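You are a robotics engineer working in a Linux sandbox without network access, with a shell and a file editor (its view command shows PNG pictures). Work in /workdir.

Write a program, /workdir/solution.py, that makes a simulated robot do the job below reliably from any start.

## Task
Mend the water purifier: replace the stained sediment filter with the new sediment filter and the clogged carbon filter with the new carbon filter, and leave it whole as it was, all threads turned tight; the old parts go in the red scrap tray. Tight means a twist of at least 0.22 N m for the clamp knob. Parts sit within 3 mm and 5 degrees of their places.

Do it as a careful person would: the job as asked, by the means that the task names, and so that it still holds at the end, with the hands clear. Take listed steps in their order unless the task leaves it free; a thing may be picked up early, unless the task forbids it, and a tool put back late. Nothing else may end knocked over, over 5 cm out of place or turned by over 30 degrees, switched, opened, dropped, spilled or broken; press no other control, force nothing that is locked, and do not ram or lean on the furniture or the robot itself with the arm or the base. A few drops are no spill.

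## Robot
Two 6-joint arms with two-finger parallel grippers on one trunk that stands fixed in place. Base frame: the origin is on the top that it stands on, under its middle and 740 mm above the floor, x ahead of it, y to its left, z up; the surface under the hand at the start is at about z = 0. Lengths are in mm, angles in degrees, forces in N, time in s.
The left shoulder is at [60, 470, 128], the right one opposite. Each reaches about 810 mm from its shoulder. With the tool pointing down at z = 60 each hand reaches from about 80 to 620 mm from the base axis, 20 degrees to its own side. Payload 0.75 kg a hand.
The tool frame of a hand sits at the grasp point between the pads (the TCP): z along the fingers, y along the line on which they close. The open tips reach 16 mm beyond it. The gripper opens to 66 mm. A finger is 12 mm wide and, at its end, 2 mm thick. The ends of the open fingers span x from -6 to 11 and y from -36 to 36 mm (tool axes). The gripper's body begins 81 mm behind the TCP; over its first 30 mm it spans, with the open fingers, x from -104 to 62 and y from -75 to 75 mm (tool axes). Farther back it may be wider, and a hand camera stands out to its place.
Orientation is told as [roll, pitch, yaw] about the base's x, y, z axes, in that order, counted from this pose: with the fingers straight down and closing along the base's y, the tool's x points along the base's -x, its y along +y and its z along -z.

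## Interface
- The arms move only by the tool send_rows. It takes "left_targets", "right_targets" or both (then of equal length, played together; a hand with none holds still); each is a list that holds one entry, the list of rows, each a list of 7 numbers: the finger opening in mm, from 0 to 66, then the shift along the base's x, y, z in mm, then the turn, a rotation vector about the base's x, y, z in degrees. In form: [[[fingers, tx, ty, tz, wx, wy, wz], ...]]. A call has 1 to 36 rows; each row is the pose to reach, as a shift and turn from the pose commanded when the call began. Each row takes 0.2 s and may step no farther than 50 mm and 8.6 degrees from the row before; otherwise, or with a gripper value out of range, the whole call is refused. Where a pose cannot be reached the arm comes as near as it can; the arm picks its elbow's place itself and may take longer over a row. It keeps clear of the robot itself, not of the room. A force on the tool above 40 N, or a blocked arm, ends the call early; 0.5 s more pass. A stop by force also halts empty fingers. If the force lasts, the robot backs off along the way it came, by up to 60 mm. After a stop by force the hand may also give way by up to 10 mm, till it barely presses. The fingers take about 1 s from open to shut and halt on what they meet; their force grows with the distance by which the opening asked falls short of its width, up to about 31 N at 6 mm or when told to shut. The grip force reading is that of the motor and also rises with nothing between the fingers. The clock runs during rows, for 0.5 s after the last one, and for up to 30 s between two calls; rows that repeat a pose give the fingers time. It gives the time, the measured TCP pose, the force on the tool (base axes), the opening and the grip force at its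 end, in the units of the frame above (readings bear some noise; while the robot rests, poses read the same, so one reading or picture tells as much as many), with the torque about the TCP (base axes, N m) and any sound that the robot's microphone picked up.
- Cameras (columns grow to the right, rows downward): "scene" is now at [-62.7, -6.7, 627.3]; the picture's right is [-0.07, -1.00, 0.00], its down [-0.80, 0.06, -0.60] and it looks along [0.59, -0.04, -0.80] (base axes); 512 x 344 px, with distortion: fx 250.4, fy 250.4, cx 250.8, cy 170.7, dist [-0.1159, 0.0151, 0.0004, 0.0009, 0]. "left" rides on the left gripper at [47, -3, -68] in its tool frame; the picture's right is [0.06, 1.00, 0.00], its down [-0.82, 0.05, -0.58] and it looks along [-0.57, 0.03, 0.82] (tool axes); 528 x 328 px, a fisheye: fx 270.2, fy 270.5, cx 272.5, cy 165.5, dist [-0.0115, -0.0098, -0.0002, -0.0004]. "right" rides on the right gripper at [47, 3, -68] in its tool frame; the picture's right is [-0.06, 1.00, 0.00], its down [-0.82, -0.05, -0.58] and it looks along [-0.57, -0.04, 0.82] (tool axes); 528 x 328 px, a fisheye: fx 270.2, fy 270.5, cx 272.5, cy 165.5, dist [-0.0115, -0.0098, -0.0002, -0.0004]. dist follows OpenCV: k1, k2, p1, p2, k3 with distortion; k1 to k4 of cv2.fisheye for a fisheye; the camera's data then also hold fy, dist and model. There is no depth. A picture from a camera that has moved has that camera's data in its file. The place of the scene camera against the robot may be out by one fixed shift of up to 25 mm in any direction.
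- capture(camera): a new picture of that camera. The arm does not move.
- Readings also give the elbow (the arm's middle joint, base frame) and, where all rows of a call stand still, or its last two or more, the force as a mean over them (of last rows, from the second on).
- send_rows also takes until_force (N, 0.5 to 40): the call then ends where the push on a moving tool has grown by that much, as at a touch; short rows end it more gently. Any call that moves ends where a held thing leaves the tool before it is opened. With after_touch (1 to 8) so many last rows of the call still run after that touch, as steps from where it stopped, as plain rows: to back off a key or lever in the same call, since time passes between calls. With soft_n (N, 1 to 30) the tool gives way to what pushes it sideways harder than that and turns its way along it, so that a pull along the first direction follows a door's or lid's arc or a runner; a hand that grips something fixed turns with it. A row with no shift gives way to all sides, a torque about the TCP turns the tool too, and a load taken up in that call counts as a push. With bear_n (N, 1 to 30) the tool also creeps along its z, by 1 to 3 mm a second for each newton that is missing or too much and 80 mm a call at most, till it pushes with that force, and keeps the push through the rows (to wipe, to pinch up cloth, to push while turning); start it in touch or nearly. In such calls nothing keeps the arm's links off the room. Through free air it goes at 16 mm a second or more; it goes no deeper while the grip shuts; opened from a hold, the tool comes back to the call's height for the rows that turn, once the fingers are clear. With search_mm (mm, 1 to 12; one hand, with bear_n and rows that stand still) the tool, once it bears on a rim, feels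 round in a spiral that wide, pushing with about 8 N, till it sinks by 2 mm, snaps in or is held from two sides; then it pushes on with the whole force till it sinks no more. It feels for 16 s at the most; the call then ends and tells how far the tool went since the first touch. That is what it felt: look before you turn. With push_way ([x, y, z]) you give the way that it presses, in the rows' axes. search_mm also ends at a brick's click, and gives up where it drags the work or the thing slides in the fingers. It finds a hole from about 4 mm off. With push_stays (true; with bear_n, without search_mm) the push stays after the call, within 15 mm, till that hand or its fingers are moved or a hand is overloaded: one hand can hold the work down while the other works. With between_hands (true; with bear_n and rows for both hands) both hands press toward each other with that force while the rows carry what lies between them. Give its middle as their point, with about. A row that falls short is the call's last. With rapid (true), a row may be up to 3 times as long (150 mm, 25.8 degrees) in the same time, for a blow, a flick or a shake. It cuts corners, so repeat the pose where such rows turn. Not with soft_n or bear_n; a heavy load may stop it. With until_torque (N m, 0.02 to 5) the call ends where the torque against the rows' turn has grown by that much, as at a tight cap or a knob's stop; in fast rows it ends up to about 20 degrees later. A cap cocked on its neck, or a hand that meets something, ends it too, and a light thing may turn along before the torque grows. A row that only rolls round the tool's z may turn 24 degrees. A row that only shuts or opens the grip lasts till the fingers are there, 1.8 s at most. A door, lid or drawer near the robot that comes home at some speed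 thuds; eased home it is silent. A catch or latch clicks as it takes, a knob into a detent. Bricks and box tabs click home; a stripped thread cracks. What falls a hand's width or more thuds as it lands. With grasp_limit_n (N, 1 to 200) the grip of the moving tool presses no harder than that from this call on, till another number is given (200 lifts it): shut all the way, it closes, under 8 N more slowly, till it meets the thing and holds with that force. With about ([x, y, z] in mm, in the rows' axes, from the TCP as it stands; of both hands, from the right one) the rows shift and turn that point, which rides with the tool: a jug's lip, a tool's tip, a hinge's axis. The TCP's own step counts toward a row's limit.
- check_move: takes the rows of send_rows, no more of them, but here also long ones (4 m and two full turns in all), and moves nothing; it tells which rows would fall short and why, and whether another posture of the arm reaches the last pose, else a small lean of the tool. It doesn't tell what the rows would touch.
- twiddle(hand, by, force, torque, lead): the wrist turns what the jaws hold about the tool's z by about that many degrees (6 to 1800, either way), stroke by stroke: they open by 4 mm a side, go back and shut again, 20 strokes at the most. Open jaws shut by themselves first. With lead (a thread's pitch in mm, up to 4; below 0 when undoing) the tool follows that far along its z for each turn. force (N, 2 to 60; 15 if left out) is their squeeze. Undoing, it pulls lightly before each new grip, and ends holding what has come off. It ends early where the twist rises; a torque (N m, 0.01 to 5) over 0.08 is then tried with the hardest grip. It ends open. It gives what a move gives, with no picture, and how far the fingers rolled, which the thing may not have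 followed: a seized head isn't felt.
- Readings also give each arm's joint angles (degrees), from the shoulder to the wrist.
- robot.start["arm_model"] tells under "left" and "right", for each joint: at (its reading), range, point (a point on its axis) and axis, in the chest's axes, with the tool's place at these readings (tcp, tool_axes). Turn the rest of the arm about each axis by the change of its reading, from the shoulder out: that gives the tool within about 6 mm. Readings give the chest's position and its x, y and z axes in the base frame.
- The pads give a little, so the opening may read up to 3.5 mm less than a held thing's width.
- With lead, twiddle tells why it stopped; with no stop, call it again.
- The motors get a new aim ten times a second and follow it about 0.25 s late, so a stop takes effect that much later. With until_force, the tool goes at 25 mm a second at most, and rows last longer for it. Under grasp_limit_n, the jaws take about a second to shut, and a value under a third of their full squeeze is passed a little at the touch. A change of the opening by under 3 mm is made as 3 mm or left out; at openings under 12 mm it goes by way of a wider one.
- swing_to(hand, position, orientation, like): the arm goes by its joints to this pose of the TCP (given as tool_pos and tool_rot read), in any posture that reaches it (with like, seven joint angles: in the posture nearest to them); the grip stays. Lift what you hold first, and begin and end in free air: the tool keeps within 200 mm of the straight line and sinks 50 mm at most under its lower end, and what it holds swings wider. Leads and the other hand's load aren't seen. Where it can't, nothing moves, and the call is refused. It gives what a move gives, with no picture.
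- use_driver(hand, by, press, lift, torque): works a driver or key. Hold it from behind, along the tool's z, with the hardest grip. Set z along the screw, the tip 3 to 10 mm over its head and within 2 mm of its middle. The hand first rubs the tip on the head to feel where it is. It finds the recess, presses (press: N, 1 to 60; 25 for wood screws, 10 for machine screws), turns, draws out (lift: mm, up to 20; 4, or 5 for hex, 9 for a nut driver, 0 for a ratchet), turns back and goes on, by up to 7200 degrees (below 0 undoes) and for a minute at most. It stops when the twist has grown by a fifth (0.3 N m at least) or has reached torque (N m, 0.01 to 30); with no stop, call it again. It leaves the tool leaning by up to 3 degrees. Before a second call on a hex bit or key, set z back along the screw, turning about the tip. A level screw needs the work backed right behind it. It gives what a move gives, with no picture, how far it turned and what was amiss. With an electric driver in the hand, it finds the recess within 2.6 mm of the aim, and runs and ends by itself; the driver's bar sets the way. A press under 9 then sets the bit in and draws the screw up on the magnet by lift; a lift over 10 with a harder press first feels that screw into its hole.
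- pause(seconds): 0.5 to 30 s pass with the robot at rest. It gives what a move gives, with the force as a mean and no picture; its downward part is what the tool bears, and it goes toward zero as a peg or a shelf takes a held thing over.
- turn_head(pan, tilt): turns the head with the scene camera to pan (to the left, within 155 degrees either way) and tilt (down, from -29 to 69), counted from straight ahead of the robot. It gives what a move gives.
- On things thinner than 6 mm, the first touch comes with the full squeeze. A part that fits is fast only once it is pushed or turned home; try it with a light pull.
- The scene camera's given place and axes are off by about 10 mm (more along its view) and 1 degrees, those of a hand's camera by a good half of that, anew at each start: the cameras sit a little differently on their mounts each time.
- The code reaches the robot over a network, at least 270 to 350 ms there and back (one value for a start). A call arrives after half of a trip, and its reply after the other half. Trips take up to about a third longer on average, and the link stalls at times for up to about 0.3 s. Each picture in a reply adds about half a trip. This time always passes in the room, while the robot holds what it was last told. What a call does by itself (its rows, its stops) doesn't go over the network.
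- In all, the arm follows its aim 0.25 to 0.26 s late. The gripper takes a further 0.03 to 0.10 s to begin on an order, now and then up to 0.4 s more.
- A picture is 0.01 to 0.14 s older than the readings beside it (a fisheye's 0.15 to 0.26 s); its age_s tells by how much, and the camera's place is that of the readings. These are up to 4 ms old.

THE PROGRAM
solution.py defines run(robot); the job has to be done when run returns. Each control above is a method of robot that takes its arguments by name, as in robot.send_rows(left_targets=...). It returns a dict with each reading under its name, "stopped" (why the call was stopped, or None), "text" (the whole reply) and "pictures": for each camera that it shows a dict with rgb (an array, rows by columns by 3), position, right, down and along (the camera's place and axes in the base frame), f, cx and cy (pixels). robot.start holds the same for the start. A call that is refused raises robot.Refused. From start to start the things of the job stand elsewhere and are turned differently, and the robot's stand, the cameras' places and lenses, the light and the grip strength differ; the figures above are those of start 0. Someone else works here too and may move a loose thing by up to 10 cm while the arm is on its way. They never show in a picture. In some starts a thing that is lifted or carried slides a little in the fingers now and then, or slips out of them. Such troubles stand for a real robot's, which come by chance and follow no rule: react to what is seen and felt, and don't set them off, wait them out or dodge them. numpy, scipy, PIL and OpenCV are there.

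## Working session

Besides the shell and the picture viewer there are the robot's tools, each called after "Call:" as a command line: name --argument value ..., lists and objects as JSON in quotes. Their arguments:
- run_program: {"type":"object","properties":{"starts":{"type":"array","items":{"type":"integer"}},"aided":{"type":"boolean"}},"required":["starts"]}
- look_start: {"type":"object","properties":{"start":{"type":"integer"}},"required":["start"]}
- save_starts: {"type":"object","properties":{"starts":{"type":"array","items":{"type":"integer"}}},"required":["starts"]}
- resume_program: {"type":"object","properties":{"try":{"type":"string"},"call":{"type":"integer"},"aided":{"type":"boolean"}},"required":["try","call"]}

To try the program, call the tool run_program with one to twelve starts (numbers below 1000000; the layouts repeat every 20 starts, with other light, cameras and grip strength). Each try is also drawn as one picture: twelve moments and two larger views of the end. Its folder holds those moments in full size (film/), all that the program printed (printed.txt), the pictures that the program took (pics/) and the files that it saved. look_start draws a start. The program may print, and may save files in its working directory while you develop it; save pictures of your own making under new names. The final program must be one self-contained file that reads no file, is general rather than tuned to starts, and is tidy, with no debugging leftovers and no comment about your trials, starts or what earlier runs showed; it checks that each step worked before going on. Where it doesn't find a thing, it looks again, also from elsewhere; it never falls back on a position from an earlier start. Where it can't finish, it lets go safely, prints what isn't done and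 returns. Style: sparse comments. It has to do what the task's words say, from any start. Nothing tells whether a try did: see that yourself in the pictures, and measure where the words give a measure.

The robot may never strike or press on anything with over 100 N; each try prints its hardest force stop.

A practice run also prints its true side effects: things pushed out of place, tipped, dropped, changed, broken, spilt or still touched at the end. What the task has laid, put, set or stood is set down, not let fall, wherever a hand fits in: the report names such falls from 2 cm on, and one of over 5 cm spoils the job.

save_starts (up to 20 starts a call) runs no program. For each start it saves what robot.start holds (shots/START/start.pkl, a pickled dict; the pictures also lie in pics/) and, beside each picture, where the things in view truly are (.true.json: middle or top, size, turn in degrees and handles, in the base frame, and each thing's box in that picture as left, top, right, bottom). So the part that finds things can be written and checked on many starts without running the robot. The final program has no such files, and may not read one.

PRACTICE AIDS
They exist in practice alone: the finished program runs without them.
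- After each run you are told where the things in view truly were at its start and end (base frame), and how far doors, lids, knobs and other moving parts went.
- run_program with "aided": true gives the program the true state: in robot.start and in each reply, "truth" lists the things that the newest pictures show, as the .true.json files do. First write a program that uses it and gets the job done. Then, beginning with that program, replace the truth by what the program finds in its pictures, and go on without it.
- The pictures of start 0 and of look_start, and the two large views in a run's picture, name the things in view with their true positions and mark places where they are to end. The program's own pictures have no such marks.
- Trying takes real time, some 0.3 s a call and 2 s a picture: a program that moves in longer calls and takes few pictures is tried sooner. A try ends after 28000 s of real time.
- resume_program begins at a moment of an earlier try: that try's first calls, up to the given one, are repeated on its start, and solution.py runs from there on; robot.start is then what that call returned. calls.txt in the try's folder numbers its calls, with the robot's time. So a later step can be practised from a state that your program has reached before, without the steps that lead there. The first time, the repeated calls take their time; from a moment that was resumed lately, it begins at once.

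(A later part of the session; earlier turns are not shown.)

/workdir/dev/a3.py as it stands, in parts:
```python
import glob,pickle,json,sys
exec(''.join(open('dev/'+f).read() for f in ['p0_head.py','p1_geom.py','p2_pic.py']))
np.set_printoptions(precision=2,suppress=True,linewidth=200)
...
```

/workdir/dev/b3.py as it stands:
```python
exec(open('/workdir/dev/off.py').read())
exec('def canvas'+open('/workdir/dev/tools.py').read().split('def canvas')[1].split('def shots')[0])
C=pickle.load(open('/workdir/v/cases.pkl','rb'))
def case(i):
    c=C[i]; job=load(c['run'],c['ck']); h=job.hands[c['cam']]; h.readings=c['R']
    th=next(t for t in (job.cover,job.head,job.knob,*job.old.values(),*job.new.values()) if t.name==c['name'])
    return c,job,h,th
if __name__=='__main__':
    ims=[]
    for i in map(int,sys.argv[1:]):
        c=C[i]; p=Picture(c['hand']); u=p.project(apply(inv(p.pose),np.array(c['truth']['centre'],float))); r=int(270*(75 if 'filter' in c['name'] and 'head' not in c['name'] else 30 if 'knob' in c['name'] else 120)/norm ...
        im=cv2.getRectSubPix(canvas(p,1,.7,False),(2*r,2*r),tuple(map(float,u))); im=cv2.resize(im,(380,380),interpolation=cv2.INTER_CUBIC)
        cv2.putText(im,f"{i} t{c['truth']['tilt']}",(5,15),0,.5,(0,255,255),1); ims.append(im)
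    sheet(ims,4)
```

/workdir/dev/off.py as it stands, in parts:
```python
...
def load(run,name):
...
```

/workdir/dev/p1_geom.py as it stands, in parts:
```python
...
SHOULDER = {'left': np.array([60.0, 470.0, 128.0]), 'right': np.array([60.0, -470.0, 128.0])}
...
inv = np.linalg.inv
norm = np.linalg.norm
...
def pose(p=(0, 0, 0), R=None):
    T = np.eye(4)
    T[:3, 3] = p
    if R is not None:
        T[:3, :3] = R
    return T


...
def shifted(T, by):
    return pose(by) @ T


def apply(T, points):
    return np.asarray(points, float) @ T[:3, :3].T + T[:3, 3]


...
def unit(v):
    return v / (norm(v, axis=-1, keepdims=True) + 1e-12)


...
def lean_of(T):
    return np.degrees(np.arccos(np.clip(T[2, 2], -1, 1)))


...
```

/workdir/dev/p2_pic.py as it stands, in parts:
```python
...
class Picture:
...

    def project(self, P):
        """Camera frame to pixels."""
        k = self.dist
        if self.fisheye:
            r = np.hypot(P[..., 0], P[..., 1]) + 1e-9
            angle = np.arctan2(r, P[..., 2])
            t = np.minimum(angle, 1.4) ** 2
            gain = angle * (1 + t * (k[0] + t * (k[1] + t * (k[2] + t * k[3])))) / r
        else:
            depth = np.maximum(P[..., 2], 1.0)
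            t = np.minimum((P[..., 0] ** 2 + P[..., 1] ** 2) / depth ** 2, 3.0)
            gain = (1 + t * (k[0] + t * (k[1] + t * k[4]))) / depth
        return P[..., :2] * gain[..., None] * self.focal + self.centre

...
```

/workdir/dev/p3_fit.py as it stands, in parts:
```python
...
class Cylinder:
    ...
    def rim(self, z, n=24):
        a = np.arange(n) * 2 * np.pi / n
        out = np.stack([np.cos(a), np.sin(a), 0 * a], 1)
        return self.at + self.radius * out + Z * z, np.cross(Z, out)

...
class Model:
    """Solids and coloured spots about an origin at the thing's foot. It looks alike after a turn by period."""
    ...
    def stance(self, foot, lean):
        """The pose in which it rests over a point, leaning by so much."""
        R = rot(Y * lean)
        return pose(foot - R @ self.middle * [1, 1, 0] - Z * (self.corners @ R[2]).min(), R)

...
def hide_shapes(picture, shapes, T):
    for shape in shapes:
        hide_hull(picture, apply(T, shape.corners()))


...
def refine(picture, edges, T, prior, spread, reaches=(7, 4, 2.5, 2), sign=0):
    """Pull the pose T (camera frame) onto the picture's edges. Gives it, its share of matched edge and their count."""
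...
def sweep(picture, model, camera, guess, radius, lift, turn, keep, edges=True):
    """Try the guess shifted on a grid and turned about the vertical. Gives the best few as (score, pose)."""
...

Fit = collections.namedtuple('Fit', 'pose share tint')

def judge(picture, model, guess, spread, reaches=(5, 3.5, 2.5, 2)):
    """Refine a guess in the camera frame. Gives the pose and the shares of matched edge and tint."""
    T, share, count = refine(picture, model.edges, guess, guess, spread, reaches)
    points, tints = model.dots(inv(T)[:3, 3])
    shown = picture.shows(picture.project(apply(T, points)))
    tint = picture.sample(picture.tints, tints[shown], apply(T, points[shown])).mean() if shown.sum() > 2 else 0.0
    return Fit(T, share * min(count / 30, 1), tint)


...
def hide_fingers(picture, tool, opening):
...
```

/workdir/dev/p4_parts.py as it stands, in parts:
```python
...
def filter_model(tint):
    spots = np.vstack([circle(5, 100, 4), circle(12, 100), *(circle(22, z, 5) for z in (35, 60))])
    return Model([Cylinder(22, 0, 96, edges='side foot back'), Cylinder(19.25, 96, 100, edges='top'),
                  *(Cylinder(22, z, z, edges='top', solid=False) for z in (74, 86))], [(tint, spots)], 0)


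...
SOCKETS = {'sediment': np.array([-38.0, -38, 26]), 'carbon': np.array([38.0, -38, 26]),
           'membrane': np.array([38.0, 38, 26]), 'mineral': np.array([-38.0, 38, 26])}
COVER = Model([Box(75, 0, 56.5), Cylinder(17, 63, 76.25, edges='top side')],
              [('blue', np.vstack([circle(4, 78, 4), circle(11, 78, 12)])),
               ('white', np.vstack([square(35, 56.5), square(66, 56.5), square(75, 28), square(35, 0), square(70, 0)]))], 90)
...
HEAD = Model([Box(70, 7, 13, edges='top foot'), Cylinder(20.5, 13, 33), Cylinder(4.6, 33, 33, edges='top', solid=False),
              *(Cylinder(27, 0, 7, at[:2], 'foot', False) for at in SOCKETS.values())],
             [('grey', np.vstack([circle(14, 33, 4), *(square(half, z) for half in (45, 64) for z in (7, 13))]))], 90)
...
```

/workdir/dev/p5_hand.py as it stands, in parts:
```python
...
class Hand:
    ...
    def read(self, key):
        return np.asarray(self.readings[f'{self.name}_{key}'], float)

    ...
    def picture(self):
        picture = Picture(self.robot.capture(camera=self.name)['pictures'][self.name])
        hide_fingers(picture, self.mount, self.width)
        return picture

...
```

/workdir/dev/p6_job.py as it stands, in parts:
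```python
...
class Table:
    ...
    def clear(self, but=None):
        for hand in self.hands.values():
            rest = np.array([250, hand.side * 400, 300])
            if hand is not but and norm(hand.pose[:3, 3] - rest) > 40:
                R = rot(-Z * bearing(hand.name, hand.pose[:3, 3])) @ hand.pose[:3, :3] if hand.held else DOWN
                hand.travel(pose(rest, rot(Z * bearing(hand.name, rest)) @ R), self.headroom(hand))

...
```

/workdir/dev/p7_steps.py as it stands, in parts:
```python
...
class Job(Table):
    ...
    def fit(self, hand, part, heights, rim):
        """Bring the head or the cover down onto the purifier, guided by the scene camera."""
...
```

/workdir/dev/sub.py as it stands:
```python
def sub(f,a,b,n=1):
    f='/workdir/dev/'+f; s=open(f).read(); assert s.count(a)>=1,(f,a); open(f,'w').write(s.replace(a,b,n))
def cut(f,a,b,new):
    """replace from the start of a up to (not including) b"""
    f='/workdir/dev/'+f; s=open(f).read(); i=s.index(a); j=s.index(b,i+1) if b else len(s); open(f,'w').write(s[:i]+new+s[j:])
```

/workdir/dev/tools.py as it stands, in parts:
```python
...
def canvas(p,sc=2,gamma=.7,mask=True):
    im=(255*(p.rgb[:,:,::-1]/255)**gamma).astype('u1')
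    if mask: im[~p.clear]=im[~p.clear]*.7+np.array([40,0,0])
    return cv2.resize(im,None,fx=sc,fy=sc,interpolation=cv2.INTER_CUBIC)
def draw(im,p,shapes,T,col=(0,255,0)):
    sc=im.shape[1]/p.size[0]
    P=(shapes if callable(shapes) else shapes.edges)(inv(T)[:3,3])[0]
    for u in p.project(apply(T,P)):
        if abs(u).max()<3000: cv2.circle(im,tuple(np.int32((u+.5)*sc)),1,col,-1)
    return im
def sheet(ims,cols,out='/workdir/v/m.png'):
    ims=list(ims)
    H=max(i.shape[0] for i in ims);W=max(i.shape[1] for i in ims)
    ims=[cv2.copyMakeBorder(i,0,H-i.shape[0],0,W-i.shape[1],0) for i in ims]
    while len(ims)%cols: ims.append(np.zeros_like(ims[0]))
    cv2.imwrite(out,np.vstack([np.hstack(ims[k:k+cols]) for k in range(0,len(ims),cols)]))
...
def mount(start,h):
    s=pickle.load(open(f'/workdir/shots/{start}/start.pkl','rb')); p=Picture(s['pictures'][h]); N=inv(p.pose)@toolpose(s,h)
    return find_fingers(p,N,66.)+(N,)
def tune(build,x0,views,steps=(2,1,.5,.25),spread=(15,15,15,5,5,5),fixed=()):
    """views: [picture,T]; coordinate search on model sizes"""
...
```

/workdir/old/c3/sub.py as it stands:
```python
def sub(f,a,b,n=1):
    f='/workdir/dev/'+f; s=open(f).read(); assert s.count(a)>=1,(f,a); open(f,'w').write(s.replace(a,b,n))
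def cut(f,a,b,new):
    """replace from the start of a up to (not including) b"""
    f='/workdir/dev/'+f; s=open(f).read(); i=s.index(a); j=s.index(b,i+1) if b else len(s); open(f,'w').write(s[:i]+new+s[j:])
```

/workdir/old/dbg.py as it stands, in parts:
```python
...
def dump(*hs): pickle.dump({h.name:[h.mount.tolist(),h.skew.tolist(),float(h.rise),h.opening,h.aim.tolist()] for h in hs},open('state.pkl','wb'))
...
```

View /workdir/v/m.png

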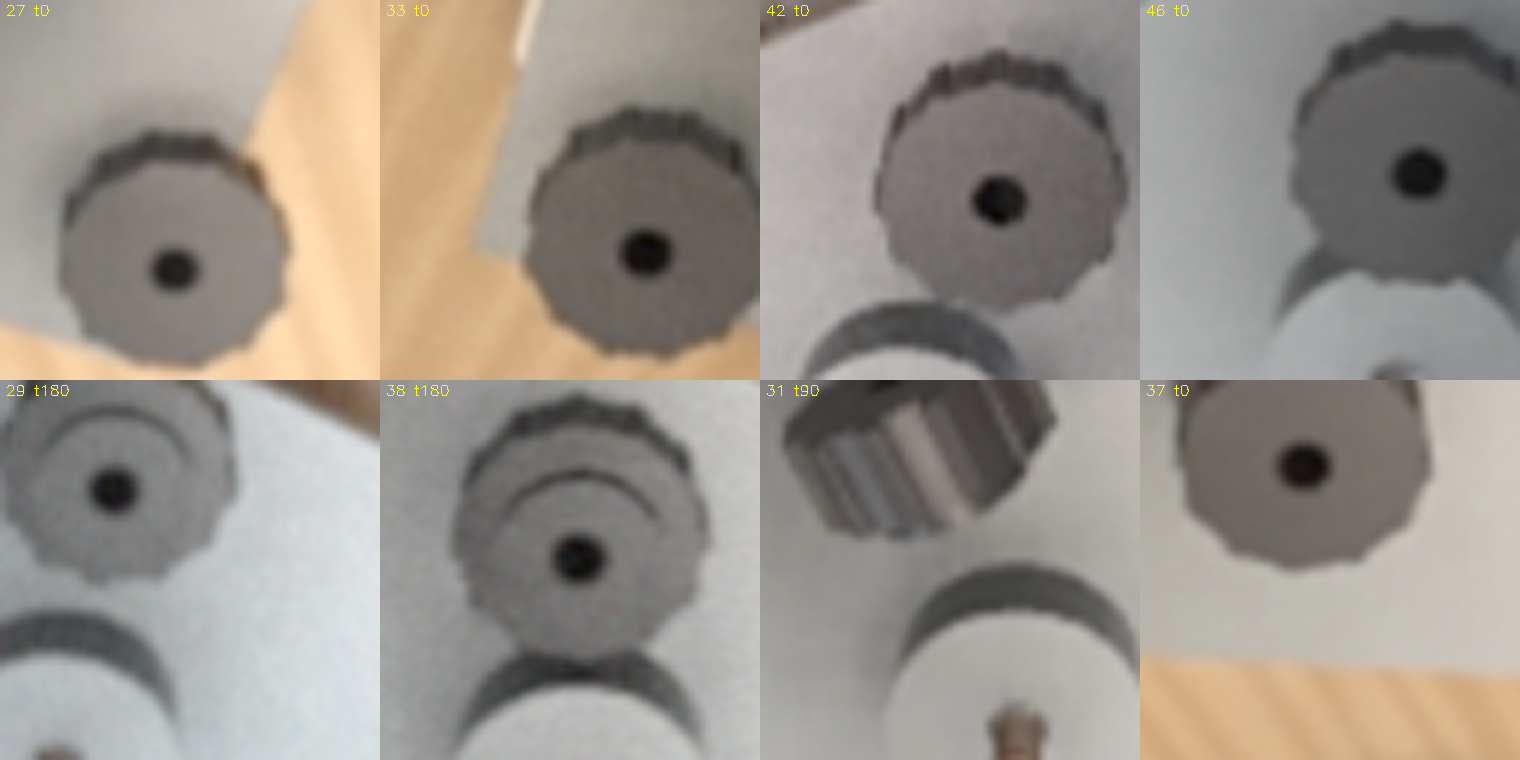

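```bash
cd /workdir && cat > /tmp/ed.py <<'EOF'
exec(open('/workdir/dev/sub.py').read())
sub('p2_pic.py','''    def project(self, P):''','''    def shrunk(self, scale):
        small = copy.copy(self)
        for cached in ('tints', 'edge_maps'):
            vars(small).pop(cached, None)
        small.rgb, small.smooth, clear = (cv2.resize(image, None, fx=scale, fy=scale, interpolation=cv2.INTER_AREA)
                                          for image in (self.rgb, self.smooth, self.clear.astype(np.float32)))
        small.clear, small.size = clear > 0.9, clear.shape[::-1]
        small.focal, small.centre = self.focal * scale, (self.centre + 0.5) * scale - 0.5
        return small

    def project(self, P):''')
sub('p3_fit.py',"Fit = collections.namedtuple('Fit', 'pose share tint')","Fit = collections.namedtuple('Fit', 'pose share tint count')")
sub('p3_fit.py',"return Fit(T, share * min(count / 30, 1), tint)","return Fit(T, share * min(count / 30, 1), tint, count)")
EOF
python3 /tmp/ed.py; grep -n "share, tint\|_, share" dev/p[0-9]*.py
cat > dev/h1.py <<'EOF'
src=open('/workdir/dev/b3.py').read().split("if __name__")[0]; exec(src)
KNOB=Model([Cylinder(18, 4, 21), *(Cylinder(4.2, z, z, edges='top', solid=False) for z in (0,21)), Cylinder(11, 0, 4, edges='front')],KNOB.spots,0)
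_o=Cylinder.outline
def outline(s,eye):
    parts=_o(s,eye)
    if 'front' in s.edges:
        for z in (s.z0,s.z1):
            P,t=s.rim(z,32); k=(unit((P-s.at)[:,:2])@unit((eye-s.at)[:2]))>0.3; parts.append((P[k],t[k]))
    return parts
Cylinder.outline=outline
def contrast(picture, model, T):
    mask=np.zeros(picture.clear.shape,np.uint8)
    uv=np.clip(picture.project(apply(T,model.corners)),-2000,2000)
    cv2.fillConvexPoly(mask,np.rint(cv2.convexHull(uv.astype(np.float32))).astype(np.int32),1)
    away=cv2.distanceTransform(1-mask,cv2.DIST_L2,3)
    inside,around=picture.smooth[picture.clear&(away==0)],picture.smooth[picture.clear&(away>2)&(away<7)]
    if len(inside)<9 or len(around)<9: return 0.
    colour=np.median(inside,0)
    return np.mean(norm(around-colour,axis=1)>0.4*(colour.mean()+20))
def scour(picture,model,camera,guess,radius,lift,keep=3):
    scale=min(24*norm(apply(camera@guess,model.middle))/picture.focal[0]/max(model.radius,model.height/2),1)
    small=picture.shrunk(scale)
    spread=[10,10,10,8,8,8 if model.period else .01]; out=[]
    for score,T in sweep(small,model,camera,guess,radius,lift,180,keep):
        T=camera@T
        if scale<.8: T=judge(small,model,T,spread).pose
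        f=judge(picture,model,T,spread); out.append((score,f._replace(pose=inv(camera)@f.pose),contrast(picture,model,f.pose)))
    return out
LEANS={'cover':(0,90,164,180),'filter head':(0,166,180),'clamp knob':(0,90,180)}
def hunt(job,picture,camera,th,place,radius,lift):
    hide_shapes(picture,[Cylinder(55,0,60),*(Cylinder(72,0,130,at[:2]) for at in SHOULDER.values())],camera) if not picture.fisheye else 0
    model,bare=th.own,copy.copy(picture)
    for o in job.standing: hide_shapes(bare,[s for s in o.model.shapes if s.solid],camera@o.pose)
    found=[]
    for lean in LEANS.get(th.name,(0,90)):
        found+=scour(bare,model,camera,model.stance(place,lean),radius,lift)
        seat=(job.purifier.pose@job.seats[th])[:3,3]
        if not (lean and model.period) and norm((seat-place)[:2])<radius+90: found+=scour(picture,model,camera,model.stance(seat,lean),90,18)
    return found
def fresh(job): job.head.own=HEAD; job.cover.own=COVER; job.knob.own=KNOB
if __name__=='__main__':
  OUT={}
  for i in map(int,sys.argv[2:]):
    c,job,h,th=case(i); fresh(job); tc=np.array(c['truth']['centre'],float); t0=time.time()
    if th.name=='cover': job.purifier.parts.pop(th,None)
    p=Picture(c['scene']); p.pose=shifted(p.pose,job.scene_shift)
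    A=hunt(job,p,inv(p.pose),th,th.pose[:3,3]*[1,1,0],320,0); t1=time.time()
    p=Picture(c['hand']); hide_fingers(p,h.mount,h.width)
    B=hunt(job,p,h.mount@inv(h.pose),th,tc*[1,1,0],110,12)
    row=lambda F:[(s,f.share,f.tint,f.count,k,apply(f.pose,th.own.middle)-tc,lean_of(f.pose),f.pose) for s,f,k in F]
    OUT[i]=(th.name,c['truth']['tilt'],row(A),row(B)); print(i,'%.0f %.0f'%(t1-t0,time.time()-t1),end=' | ',flush=True)
  pickle.dump(OUT,open(sys.argv[1],'wb'))
EOF
export OMP_NUM_THREADS=1; (python3 dev/h1.py v/h0.pkl $(seq 0 2 49) & python3 dev/h1.py v/h1.pkl $(seq 1 2 49); wait)
```

```text
dev/p5_hand.py:209:        T, share, tint = self.measure(picture, thing, thing.pose, radius, lift, turn)
dev/p6_job.py:29:        T, share, tint = locate(picture, thing.model, inv(picture.pose), thing.pose, radius, lift, 180, 1)
dev/p6_job.py:113:            thing.pose, share, tint = max(fits, key=merit)
dev/p7_steps.py:130:        turn = turns[np.argmax([share + tint for _, share, tint in fits])]Traceback (most recent call last):
Traceback (most recent call last):
  File "/workdir/dev/h1.py", line 47, in <module>
    A=hunt(job,p,inv(p.pose),th,th.pose[:3,3]*[1,1,0],320,0); t1=time.time()
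  File "/workdir/dev/h1.py", line 36, in hunt
    found+=scour(bare,model,camera,model.stance(place,lean),radius,lift)
                                   ~~~~~~~~~~~~^^^^^^^^^^^^
  File "<string>", line 93, in stance
AttributeError: 'Model' object has no attribute 'middle'
  File "/workdir/dev/h1.py", line 47, in <module>
    A=hunt(job,p,inv(p.pose),th,th.pose[:3,3]*[1,1,0],320,0); t1=time.time()
  File "/workdir/dev/h1.py", line 36, in hunt
    found+=scour(bare,model,camera,model.stance(place,lean),radius,lift)
                                   ~~~~~~~~~~~~^^^^^^^^^^^^
  File "<string>", line 93, in stance
AttributeError: 'Model' object has no attribute 'middle'
```

```bash
cd /workdir && python3 - <<'EOF'
exec(open('/workdir/dev/sub.py').read())
sub('h1.py',"def fresh(job): job.head.own=HEAD; job.cover.own=COVER; job.knob.own=KNOB","""def fresh(job):
    job.head.own=HEAD; job.cover.own=COVER; job.knob.own=KNOB
    for k,t in zip([*job.old.values(),*job.new.values()],['brown','dark','white','blue']): k.own=filter_model(t)""")
sub('p5_hand.py',"T, share, tint = self.measure","T, share, tint, _ = self.measure")
sub('p6_job.py',"T, share, tint = locate","T, share, tint, _ = locate")
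sub('p7_steps.py',"[share + tint for _, share, tint in fits]","[fit.share + fit.tint for fit in fits]")
EOF
export OMP_NUM_THREADS=1; (python3 dev/h1.py v/h0.pkl $(seq 0 2 49) & python3 dev/h1.py v/h1.pkl $(seq 1 2 49); wait)
cat > dev/h2.py <<'EOF'
import pickle,numpy as np,sys
from numpy.linalg import norm
O={**pickle.load(open('/workdir/v/h0.pkl','rb')),**pickle.load(open('/workdir/v/h1.pkl','rb'))}
def right(name,tilt,f,near):
    l=f[6]
    if 'filter' in name and 'head' not in name: l=min(l,180-l); tilt=min(tilt,180-tilt)
    return norm(f[5])<near and (near>35 or abs(l-tilt)<20)
def report(score,which,near,verbose=True):
    bad=0
    for i in sorted(O):
        name,tilt,*F=O[i]; F=sorted(F[which],key=lambda f:-score(f))
        good=[f for f in F if right(name,tilt,f,near)]; wrong=[f for f in F if not right(name,tilt,f,near)]
        m=(score(good[0]) if good else 0)-(score(wrong[0]) if wrong else 0); bad+=m<0
        s=lambda F:'%.2f: s%.2f q%.2f c%.2f n%d k%.2f d%.0f dz%.0f l%.0f'%(score(F[0]),*F[0][:5],norm(F[0][5]),F[0][5][2],F[0][6]) if F else '-'
        if verbose==2 or verbose and m<.1: print(i,name[:12],tilt,'m%.2f'%m,s(good),'|',s(wrong))
    print('bad',bad)
if __name__=='__main__':
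    report(lambda f:f[0]+f[1]+.5*f[2]+f[4],0,45)
    report(lambda f:(f[1]-.4)*(f[3]/100)**.5+.5*f[2]+.5*f[4],1,30,2)
EOF
echo; python3 dev/h2.py
```

```text
1 3 2 | 0 3 1 | 3 2 1 | 2 3 1 | 5 3 1 | 4 3 1 | 7 4 1 | 6 5 1 | 9 2 1 | 8 2 1 | 10 2 1 | 11 3 2 | 13 3 1 | 12 4 1 | 15 3 1 | 14 3 1 | 17 3 1 | 16 3 1 | 19 2 1 | 18 2 1 | 21 3 1 | 20 3 1 | 23 3 1 | 22 3 1 | 24 3 1 | 25 3 2 | 26 3 1 | 28 2 1 | 30 2 2 | 32 3 1 | 34 3 2 | 36 3 3 | 27 3 31 | 38 3 26 | 29 4 17 | 40 3 3 | 31 4 22 | 42 3 18 | 44 5 3 | 33 3 28 | 46 3 24 | 35 3 3 | 48 4 3 | 37 3 20 | 39 3 1 | 41 3 3 | 43 2 1 | 45 4 3 | 47 3 1 | 49 4 3 | 
0 new sediment 0 m0.07 2.74: s1.05 q0.85 c1.00 n185 k0.34 d17 dz-6 l1 | 2.66: s0.93 q0.57 c1.00 n159 k0.67 d71 dz-36 l100
10 new carbon f 0 m0.04 3.20: s0.93 q0.88 c0.78 n193 k0.99 d4 dz-2 l2 | 3.16: s0.97 q0.70 c1.00 n165 k0.99 d47 dz-31 l93
11 cover 90 m-2.35 - | 2.35: s0.80 q0.58 c0.92 n119 k0.51 d356 dz8 l84
12 new sediment 0 m-0.20 2.51: s0.97 q0.88 c0.90 n183 k0.21 d9 dz-4 l2 | 2.71: s0.77 q0.62 c0.73 n176 k0.95 d265 dz12 l87
15 new sediment 0 m-0.14 2.67: s0.98 q0.87 c0.91 n181 k0.37 d20 dz-2 l1 | 2.81: s0.98 q0.68 c1.00 n160 k0.65 d73 dz-32 l97
18 new sediment 0 m0.03 2.69: s1.00 q0.84 c0.99 n184 k0.35 d20 dz-4 l1 | 2.66: s0.89 q0.66 c1.00 n164 k0.61 d310 dz-30 l88
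24 new sediment 0 m-0.09 2.55: s1.06 q0.88 c1.00 n186 k0.11 d9 dz-4 l2 | 2.64: s0.78 q0.55 c0.75 n176 k0.94 d335 dz15 l82
34 filter head 178 m0.09 2.43: s0.88 q0.83 c1.00 n364 k0.23 d8 dz-8 l176 | 2.35: s0.77 q0.61 c0.82 n261 k0.56 d306 dz133 l12
35 stained sedi 90 m-0.07 2.31: s0.90 q0.70 c0.98 n173 k0.22 d5 dz-3 l95 | 2.39: s0.83 q0.56 c1.00 n174 k0.50 d57 dz10 l85
36 clogged carb 90 m-2.68 - | 2.68: s0.88 q0.62 c0.82 n177 k0.78 d315 dz-2 l95
41 clogged carb 90 m0.00 2.86: s0.90 q0.66 c0.92 n172 k0.83 d13 dz4 l95 | 2.86: s0.88 q0.60 c0.78 n166 k0.99 d171 dz24 l95
48 stained sedi 90 m-0.03 2.42: s0.89 q0.74 c1.00 n156 k0.29 d10 dz1 l86 | 2.46: s0.73 q0.61 c0.71 n186 k0.76 d224 dz34 l6
bad 7
0 new sediment 0 m0.23 1.18: s0.88 q0.78 c0.97 n144 k0.48 d10 dz-1 l1 | 0.95: s0.78 q0.64 c0.96 n73 k0.54 d42 dz-21 l88
1 new carbon f 0 m0.48 1.40: s0.95 q0.80 c0.76 n189 k0.94 d3 dz0 l1 | 0.92: s0.45 q0.82 c0.00 n189 k0.68 d57 dz4 l2
2 cover 180 m-0.19 1.08: s0.83 q0.69 c0.88 n102 k0.69 d16 dz-9 l167 | 1.27: s0.82 q0.90 c0.87 n100 k0.67 d34 dz-28 l178
3 new sediment 90 m0.51 1.37: s0.81 q0.76 c0.96 n134 k0.95 d12 dz-4 l89 | 0.87: s0.75 q0.38 c0.90 n154 k0.88 d33 dz1 l5
4 new carbon f 90 m0.66 1.51: s0.94 q0.79 c1.00 n170 k1.00 d5 dz-2 l86 | 0.85: s0.69 q0.40 c0.86 n189 k0.84 d25 dz6 l5
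5 cover 180 m-0.62 - | 0.62: s0.49 q0.41 c0.67 n28 k0.56 d130 dz-1 l162
6 new sediment 0 m0.59 1.45: s1.07 q0.81 c0.89 n186 k0.89 d5 dz2 l0 | 0.86: s0.80 q0.45 c1.00 n169 k0.59 d40 dz-29 l78
7 new carbon f 0 m0.37 1.39: s0.94 q0.79 c0.74 n176 k1.00 d10 dz0 l1 | 1.02: s0.65 q0.78 c0.00 n183 k1.00 d72 dz0 l0
8 cover 180 m-0.02 0.50: s0.44 q0.00 c0.00 n0 k1.00 d11 dz-1 l177 | 0.52: s0.40 q0.46 c0.00 n15 k1.00 d17 dz-13 l3
9 new sediment 90 m0.47 1.43: s0.91 q0.77 c1.00 n134 k1.00 d7 dz-1 l87 | 0.95: s0.71 q0.56 c0.89 n170 k0.60 d23 dz20 l3
10 new carbon f 0 m0.61 1.43: s0.97 q0.84 c0.72 n186 k0.94 d4 dz3 l1 | 0.83: s0.84 q0.36 c1.00 n167 k0.77 d14 dz-3 l82
11 cover 90 m-0.03 1.28: s0.84 q0.86 c0.72 n107 k0.89 d21 dz-7 l83 | 1.32: s0.70 q0.84 c0.83 n102 k0.92 d82 dz-49 l173
12 new sediment 0 m-1.07 - | 1.07: s0.68 q0.64 c0.92 n41 k0.91 d72 dz-34 l84
13 new carbon f 0 m0.46 1.38: s0.89 q0.79 c0.69 n186 k1.00 d14 dz-1 l1 | 0.92: s0.43 q0.81 c0.00 n182 k0.72 d75 dz2 l1
14 cover 4 m0.44 1.31: s0.94 q0.82 c0.90 n191 k0.54 d5 dz-0 l3 | 0.86: s0.62 q0.33 c0.87 n118 k1.00 d216 dz-136 l13
15 new sediment 0 m0.18 1.31: s0.92 q0.73 c0.87 n175 k0.87 d5 dz2 l1 | 1.13: s0.77 q0.61 c0.94 n128 k0.83 d54 dz-29 l85
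16 new carbon f 90 m0.49 1.17: s0.75 q0.61 c0.84 n139 k1.00 d14 dz-9 l89 | 0.68: s0.75 q0.47 c0.57 n126 k0.64 d35 dz9 l89
17 cover 163 m-0.86 - | 0.86: s0.48 q0.79 c0.21 n91 k0.78 d105 dz14 l158
18 new sediment 0 m0.44 1.45: s1.04 q0.80 c0.97 n188 k0.83 d8 dz-0 l1 | 1.02: s0.82 q0.51 c1.00 n173 k0.74 d36 dz-16 l87
19 new carbon f 90 m0.34 1.42: s0.93 q0.74 c1.00 n152 k1.00 d8 dz-3 l90 | 1.08: s0.72 q0.60 c0.86 n166 k0.79 d28 dz9 l9
20 cover 165 m-0.36 0.52: s0.48 q0.60 c0.33 n26 k0.50 d28 dz-15 l167 | 0.88: s0.52 q0.76 c0.30 n89 k0.77 d100 dz18 l162
21 new sediment 90 m0.63 1.36: s0.75 q0.80 c0.89 n110 k1.00 d10 dz-8 l89 | 0.74: s0.69 q0.37 c0.93 n155 k0.62 d149 dz50 l10
22 new carbon f 0 m0.46 1.43: s0.93 q0.82 c0.79 n188 k0.91 d8 dz-0 l1 | 0.97: s0.72 q0.42 c0.97 n177 k0.92 d66 dz-42 l95
23 cover 180 m-0.30 - | 0.30: s0.38 q0.58 c0.00 n28 k0.41 d108 dz10 l4
24 new sediment 0 m0.11 1.21: s0.92 q0.73 c0.93 n189 k0.57 d2 dz0 l5 | 1.09: s0.81 q0.67 c1.00 n87 k0.68 d45 dz-19 l88
25 new carbon f 0 m0.48 1.35: s1.00 q0.81 c0.80 n188 k0.78 d2 dz0 l1 | 0.87: s0.71 q0.32 c1.00 n168 k0.96 d78 dz-55 l100
26 cover 168 m-1.20 - | 1.20: s0.66 q0.94 c0.67 n85 k0.74 d31 dz-2 l169
27 clamp knob 0 m0.19 1.33: s1.15 q0.83 c0.96 n78 k0.92 d3 dz-1 l1 | 1.14: s0.98 q0.60 c0.94 n105 k0.93 d4 dz3 l178
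28 filter head 0 m0.16 1.24: s0.86 q0.77 c0.98 n237 k0.38 d3 dz-2 l1 | 1.08: s0.50 q0.89 c1.00 n66 k0.37 d151 dz-121 l4
29 clamp knob 180 m0.07 1.32: s1.11 q0.80 c0.94 n102 k0.91 d12 dz0 l179 | 1.25: s1.11 q0.77 c0.96 n78 k0.90 d12 dz-0 l1
30 filter head 0 m0.39 1.37: s0.88 q0.78 c1.00 n230 k0.59 d12 dz-1 l0 | 0.99: s0.53 q0.77 c1.00 n69 k0.36 d135 dz-106 l4
31 clamp knob 90 m0.27 1.38: s1.05 q0.79 c1.00 n93 k1.00 d22 dz0 l90 | 1.11: s0.90 q0.68 c0.71 n92 k0.98 d131 dz47 l90
32 filter head 0 m0.40 1.53: s0.88 q0.85 c1.00 n226 k0.70 d21 dz-2 l0 | 1.13: s0.54 q0.78 c1.00 n72 k0.60 d143 dz-109 l1
33 clamp knob 0 m0.21 1.38: s1.16 q0.84 c1.00 n78 k0.98 d8 dz-0 l1 | 1.17: s0.99 q0.58 c1.00 n105 k0.97 d9 dz3 l178
34 filter head 178 m0.32 1.32: s0.86 q0.72 c1.00 n323 k0.49 d17 dz-13 l177 | 1.00: s0.88 q0.55 c1.00 n225 k0.55 d13 dz3 l7
35 stained sedi 90 m-0.17 1.14: s0.89 q0.74 c1.00 n174 k0.39 d9 dz-3 l90 | 1.31: s1.02 q0.65 c0.95 n173 k1.00 d212 dz55 l3
36 clogged carb 90 m-0.12 1.03: s0.84 q0.69 c0.38 n174 k0.90 d16 dz-13 l96 | 1.14: s0.63 q0.77 c0.39 n177 k0.91 d254 dz57 l1
37 clamp knob 0 m0.21 1.32: s1.17 q0.87 c1.00 n78 k0.81 d10 dz-1 l1 | 1.11: s0.98 q0.60 c1.00 n105 k0.80 d10 dz3 l178
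38 clamp knob 180 m0.07 1.39: s1.13 q0.81 c1.00 n104 k0.94 d7 dz1 l177 | 1.32: s1.14 q0.79 c1.00 n78 k0.94 d7 dz-2 l2
39 filter head 176 m0.25 1.36: s0.83 q0.68 c0.98 n338 k0.70 d14 dz-6 l175 | 1.11: s0.81 q0.57 c1.00 n216 k0.71 d17 dz11 l4
40 stained sedi 82 m0.33 1.28: s0.95 q0.64 c1.00 n168 k0.93 d7 dz-0 l93 | 0.96: s0.81 q0.51 c0.87 n159 k0.76 d152 dz-27 l94
41 clogged carb 90 m0.37 1.19: s0.83 q0.73 c0.85 n167 k0.68 d8 dz-0 l90 | 0.82: s0.62 q0.43 c0.68 n185 k0.86 d52 dz20 l9
42 clamp knob 0 m0.19 1.36: s1.14 q0.86 c1.00 n78 k0.93 d8 dz5 l1 | 1.17: s0.99 q0.61 c1.00 n105 k0.93 d10 dz8 l179
43 filter head 180 m0.36 1.25: s0.89 q0.72 c1.00 n341 k0.32 d13 dz-13 l179 | 0.88: s0.90 q0.54 c1.00 n234 k0.33 d5 dz4 l4
44 stained sedi 90 m0.34 1.31: s0.88 q0.71 c1.00 n147 k0.87 d6 dz-4 l91 | 0.97: s0.79 q0.45 c1.00 n175 k0.83 d72 dz43 l6
45 clogged carb 0 m0.47 1.46: s1.04 q0.81 c0.96 n187 k0.84 d1 dz1 l1 | 0.99: s0.99 q0.53 c0.92 n183 k0.72 d35 dz-30 l7
46 clamp knob 0 m0.22 1.32: s1.12 q0.82 c1.00 n78 k0.90 d5 dz2 l1 | 1.10: s0.96 q0.55 c1.00 n104 k0.89 d8 dz6 l179
47 filter head 180 m0.47 1.29: s0.78 q0.71 c1.00 n307 k0.49 d14 dz-14 l177 | 0.82: s0.80 q0.45 c1.00 n201 k0.48 d7 dz-7 l1
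48 stained sedi 90 m-0.36 0.90: s0.84 q0.57 c1.00 n166 k0.36 d13 dz-7 l81 | 1.26: s0.92 q0.68 c0.81 n173 k0.99 d190 dz85 l6
49 clogged carb 0 m0.36 1.31: s1.02 q0.76 c0.87 n187 k0.77 d19 dz1 l1 | 0.95: s0.92 q0.52 c0.95 n168 k0.63 d22 dz-4 l79
bad 12
```

```bash
cd /workdir && cat > dev/h3.py <<'EOF'
exec(open('/workdir/dev/h1.py').read().rsplit("if __name__",1)[0]); exec(open('/workdir/dev/h2.py').read().split("def report")[0])
ims=[]
for i in map(int,sys.argv[3:]):
    c,job,h,th=case(i); fresh(job); p=Picture(c['hand']); cam=h.mount@inv(h.pose); F=O[i][3]
    f=max([f for f in F if norm(f[5])<45] or F,key=lambda f:(f[1]-.4)*(f[3]/100)**.5+.5*f[2]); im=draw(canvas(p,float(sys.argv[2]),.7),p,th.own,cam@f[7])
    cv2.putText(im,f"{i} t{c['truth']['tilt']} q{f[1]:.2f} l{f[6]:.0f}",(5,15),0,.5,(0,255,255),1); ims.append(im)
sheet(ims,int(sys.argv[1]))
EOF
python3 dev/h3.py 3 1 2 5 8 11 17 20 23 26 12
```

```text
(no output)
```

View /workdir/v/m.png

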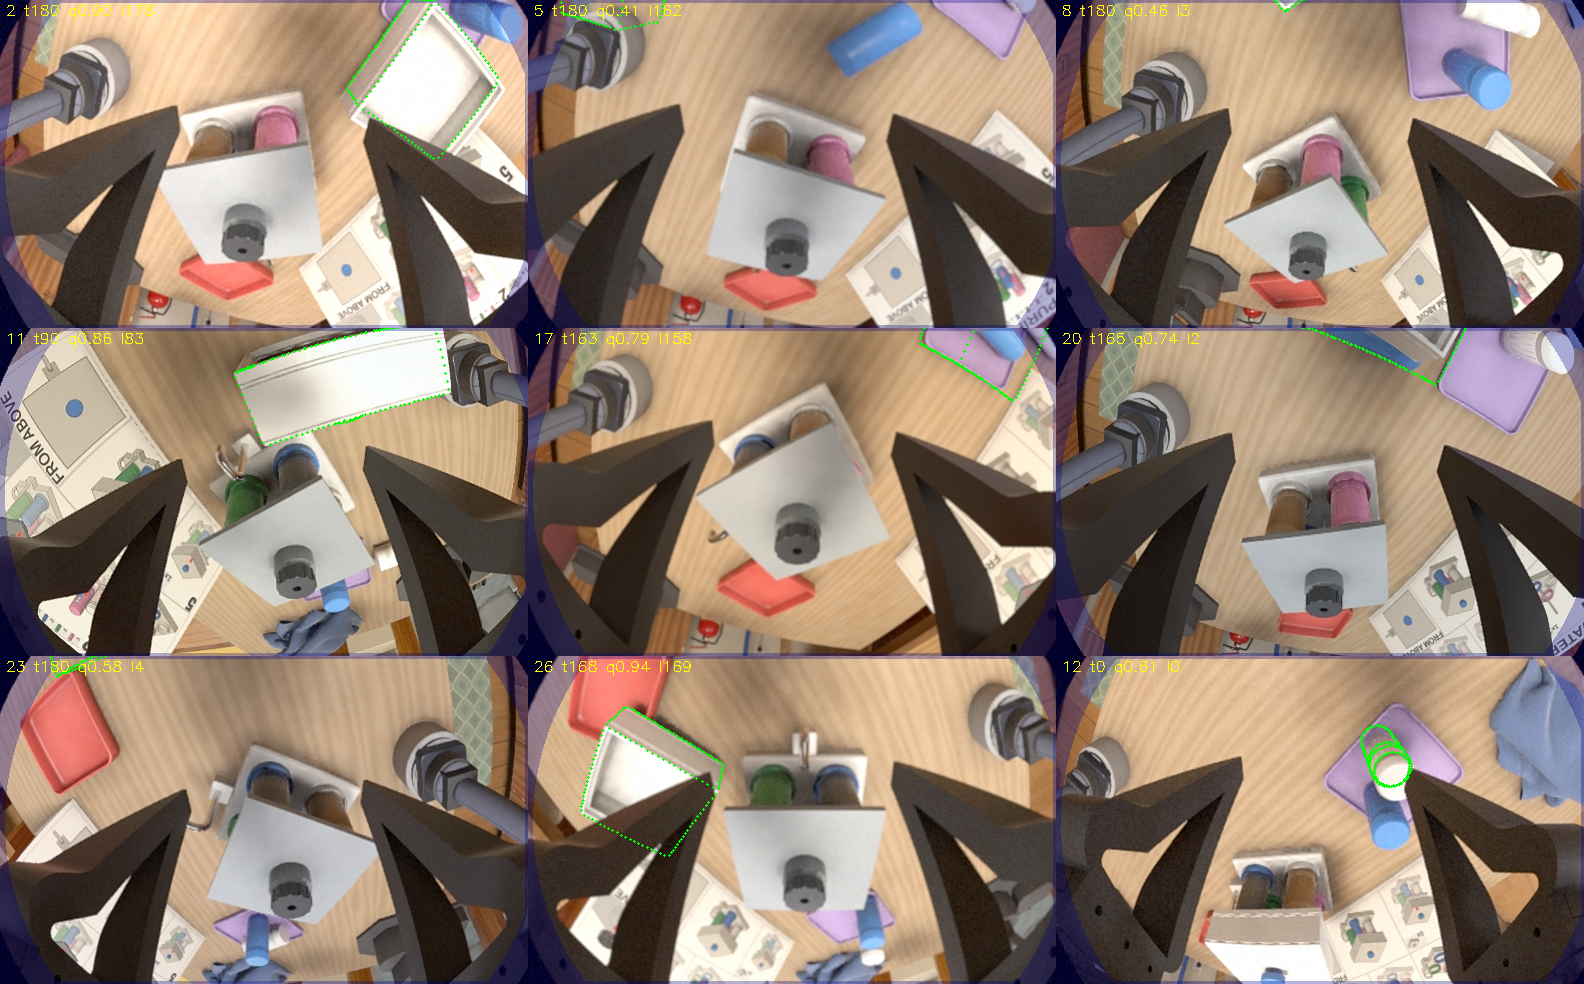

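```bash
cd /workdir && python3 dev/h3.py 2 1.5 34 39 43 47
```

```text
(no output)
```

View /workdir/v/m.png

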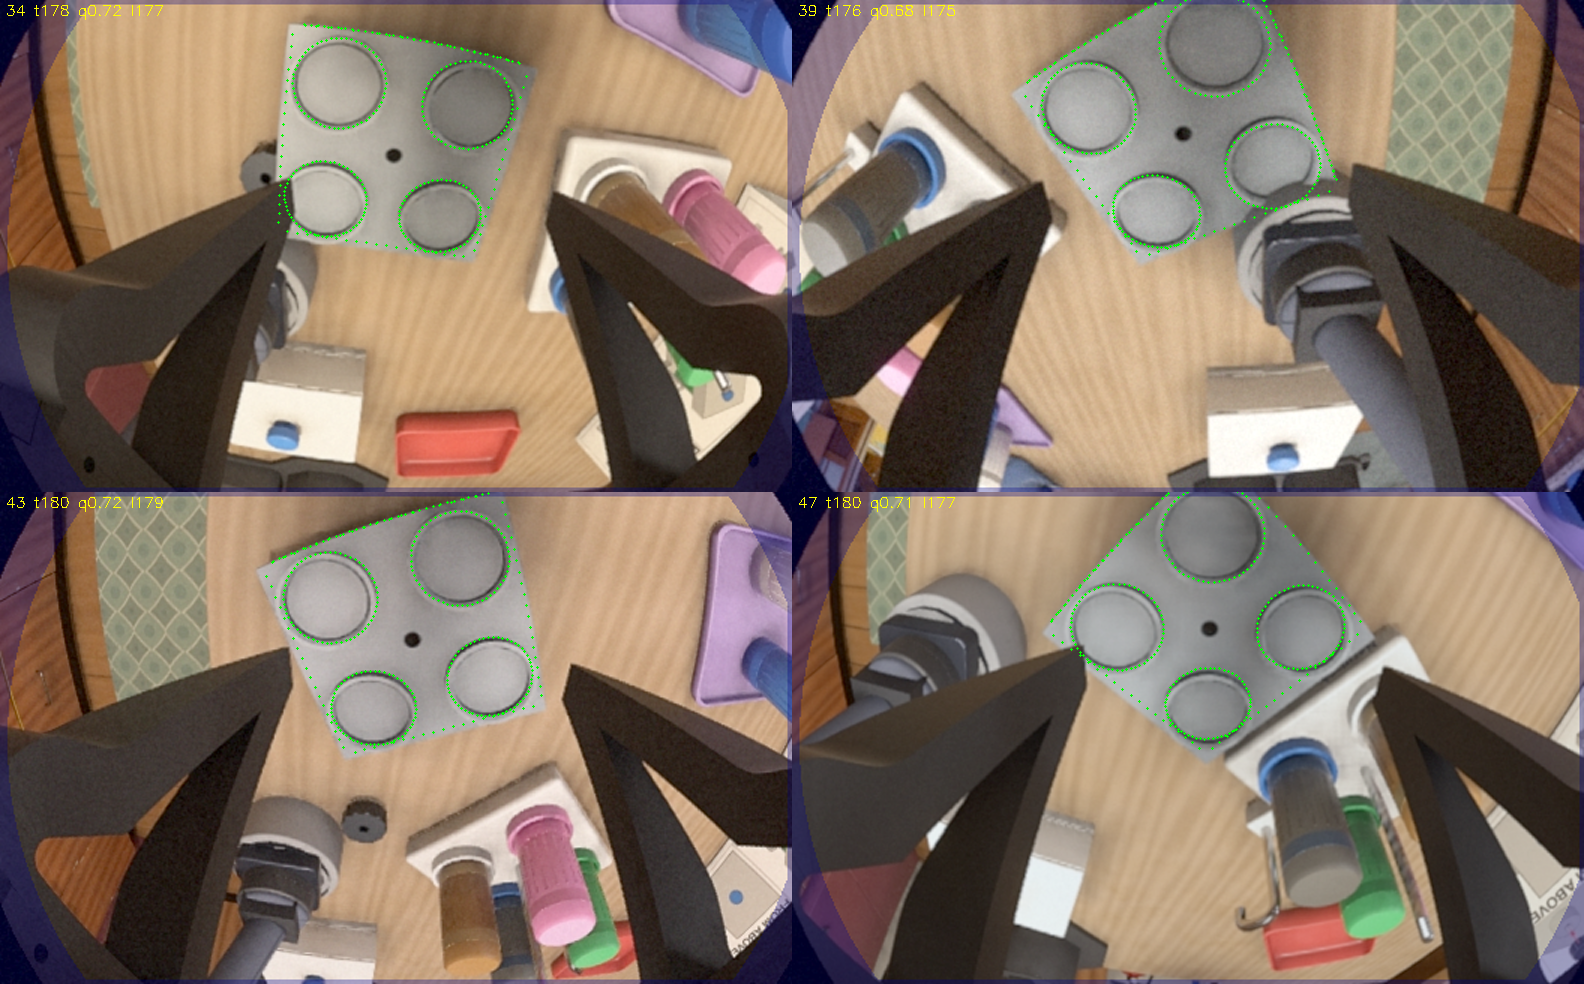

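```bash
cd /workdir && cat > dev/h4.py <<'EOF'
exec(open('/workdir/dev/h1.py').read().rsplit("if __name__",1)[0]); exec(open('/workdir/dev/h2.py').read().split("def report")[0])
exec('def tune'+open('/workdir/dev/tools.py').read().split('def tune')[1].split('def fits')[0])
def views(ids,shape):
    V=[]
    for i in ids:
        c,job,h,th=case(i); fresh(job); p=Picture(c['hand']); hide_fingers(p,h.mount,h.width); cam=h.mount@inv(h.pose); F=O[i][3]
        f=max([f for f in F if norm(f[5])<45 and f[6]>150],key=lambda f:f[1]); T=cam@shifted(f[7],-Z*f[5][2])
        T=refine(p,shape.edges,T,T,[15,15,15,5,5,5],(9,6,4,2.5,2))[0]; print(i,apply(inv(cam)@T,th.own.middle)-c['truth']['centre']); V.append([p,T,cam,th,c])
    return V
V=views([34,39,43,47],Model(HEAD.shapes[:2],[],90))
def build(r1,r2,z,at): return Model([*HEAD.shapes[:3],Cylinder(4.6,7,7,edges='top',solid=False),*(Cylinder(r,z,7,a[:2]/38*at,'foot',False) for a in SOCKETS.values() for r in (r1,r2))],[],90)
x=tune(build,dict(r1=25.5,r2=22.5,z=0,at=38),V,(1,.5,.25))
ims=[]
for p,T,cam,th,c in V:
    print(apply(inv(cam)@T,th.own.middle)-c['truth']['centre']); u=p.project(apply(T,Z*7)); im=draw(canvas(p,3,.9),p,build(**x),T); ims.append(cv2.getRectSubPix(im,(700,600),tuple(map(float,u*3))))
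sheet(ims,2)
EOF
python3 dev/h4.py
```

```text
34 [-9.4 -3.1 -1.9]
39 [10.7 -7.2 -1.9]
43 [-2.6  2.7 -3.7]
47 [-0.5  1.1  1.6]
1 {'r1': 25.5, 'r2': 22.5, 'z': 5, 'at': 38} 0.7938
0.5 {'r1': 25.5, 'r2': 22.5, 'z': 5.5, 'at': 38} 0.7946
0.25 {'r1': 25.5, 'r2': 22.5, 'z': 5.5, 'at': 38} 0.7955
[-9.6 -2.9 -1.7]
[10.6 -7.4 -3.4]
[-2.7  2.9 -3.5]
[-0.6  1.2  1.4]
```

View /workdir/v/m.png

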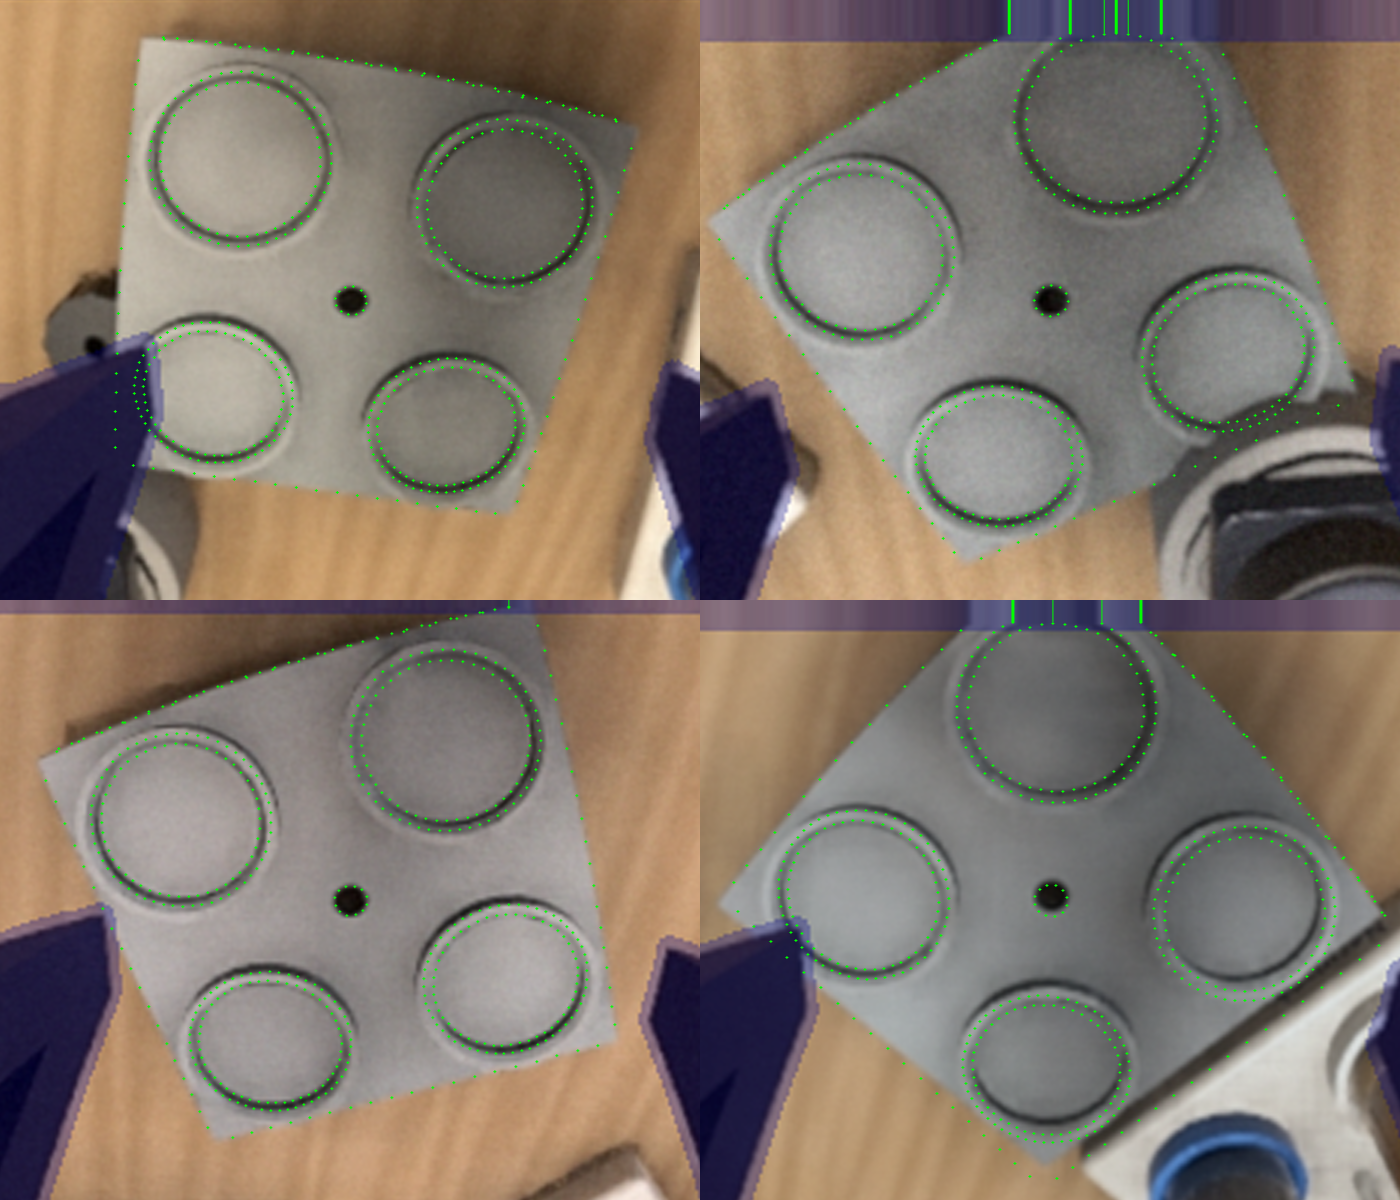

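```bash
cd /workdir && python3 - <<'EOF'
exec(open('/workdir/dev/sub.py').read())
sub('h4.py',"*(Cylinder(r,z,7,a[:2]/38*at,'foot',False) for a in SOCKETS.values() for r in (r1,r2))","*(Cylinder(r,z,7,a[:2]/38*at,e,False) for a in SOCKETS.values() for r,e in ((r1,'front'),(r2,'back')))")
sub('h4.py',"dict(r1=25.5,r2=22.5,z=0,at=38)","dict(r1=27,r2=23.5,z=0,at=38)")
EOF
python3 dev/h4.py
```

```text
34 [-9.4 -3.1 -1.9]
39 [10.7 -7.2 -1.9]
43 [-2.6  2.7 -3.7]
47 [-0.5  1.1  1.6]
1 {'r1': 28, 'r2': 22.5, 'z': 0, 'at': 38} 0.819
0.5 {'r1': 28, 'r2': 23.0, 'z': 0, 'at': 38} 0.8277
0.25 {'r1': 28, 'r2': 23.0, 'z': 0, 'at': 38} 0.8277
[-9.5 -3.  -1.6]
[10.5 -7.4 -3.1]
[-2.7  2.8 -3.3]
[-1.9  1.7  2.5]
```

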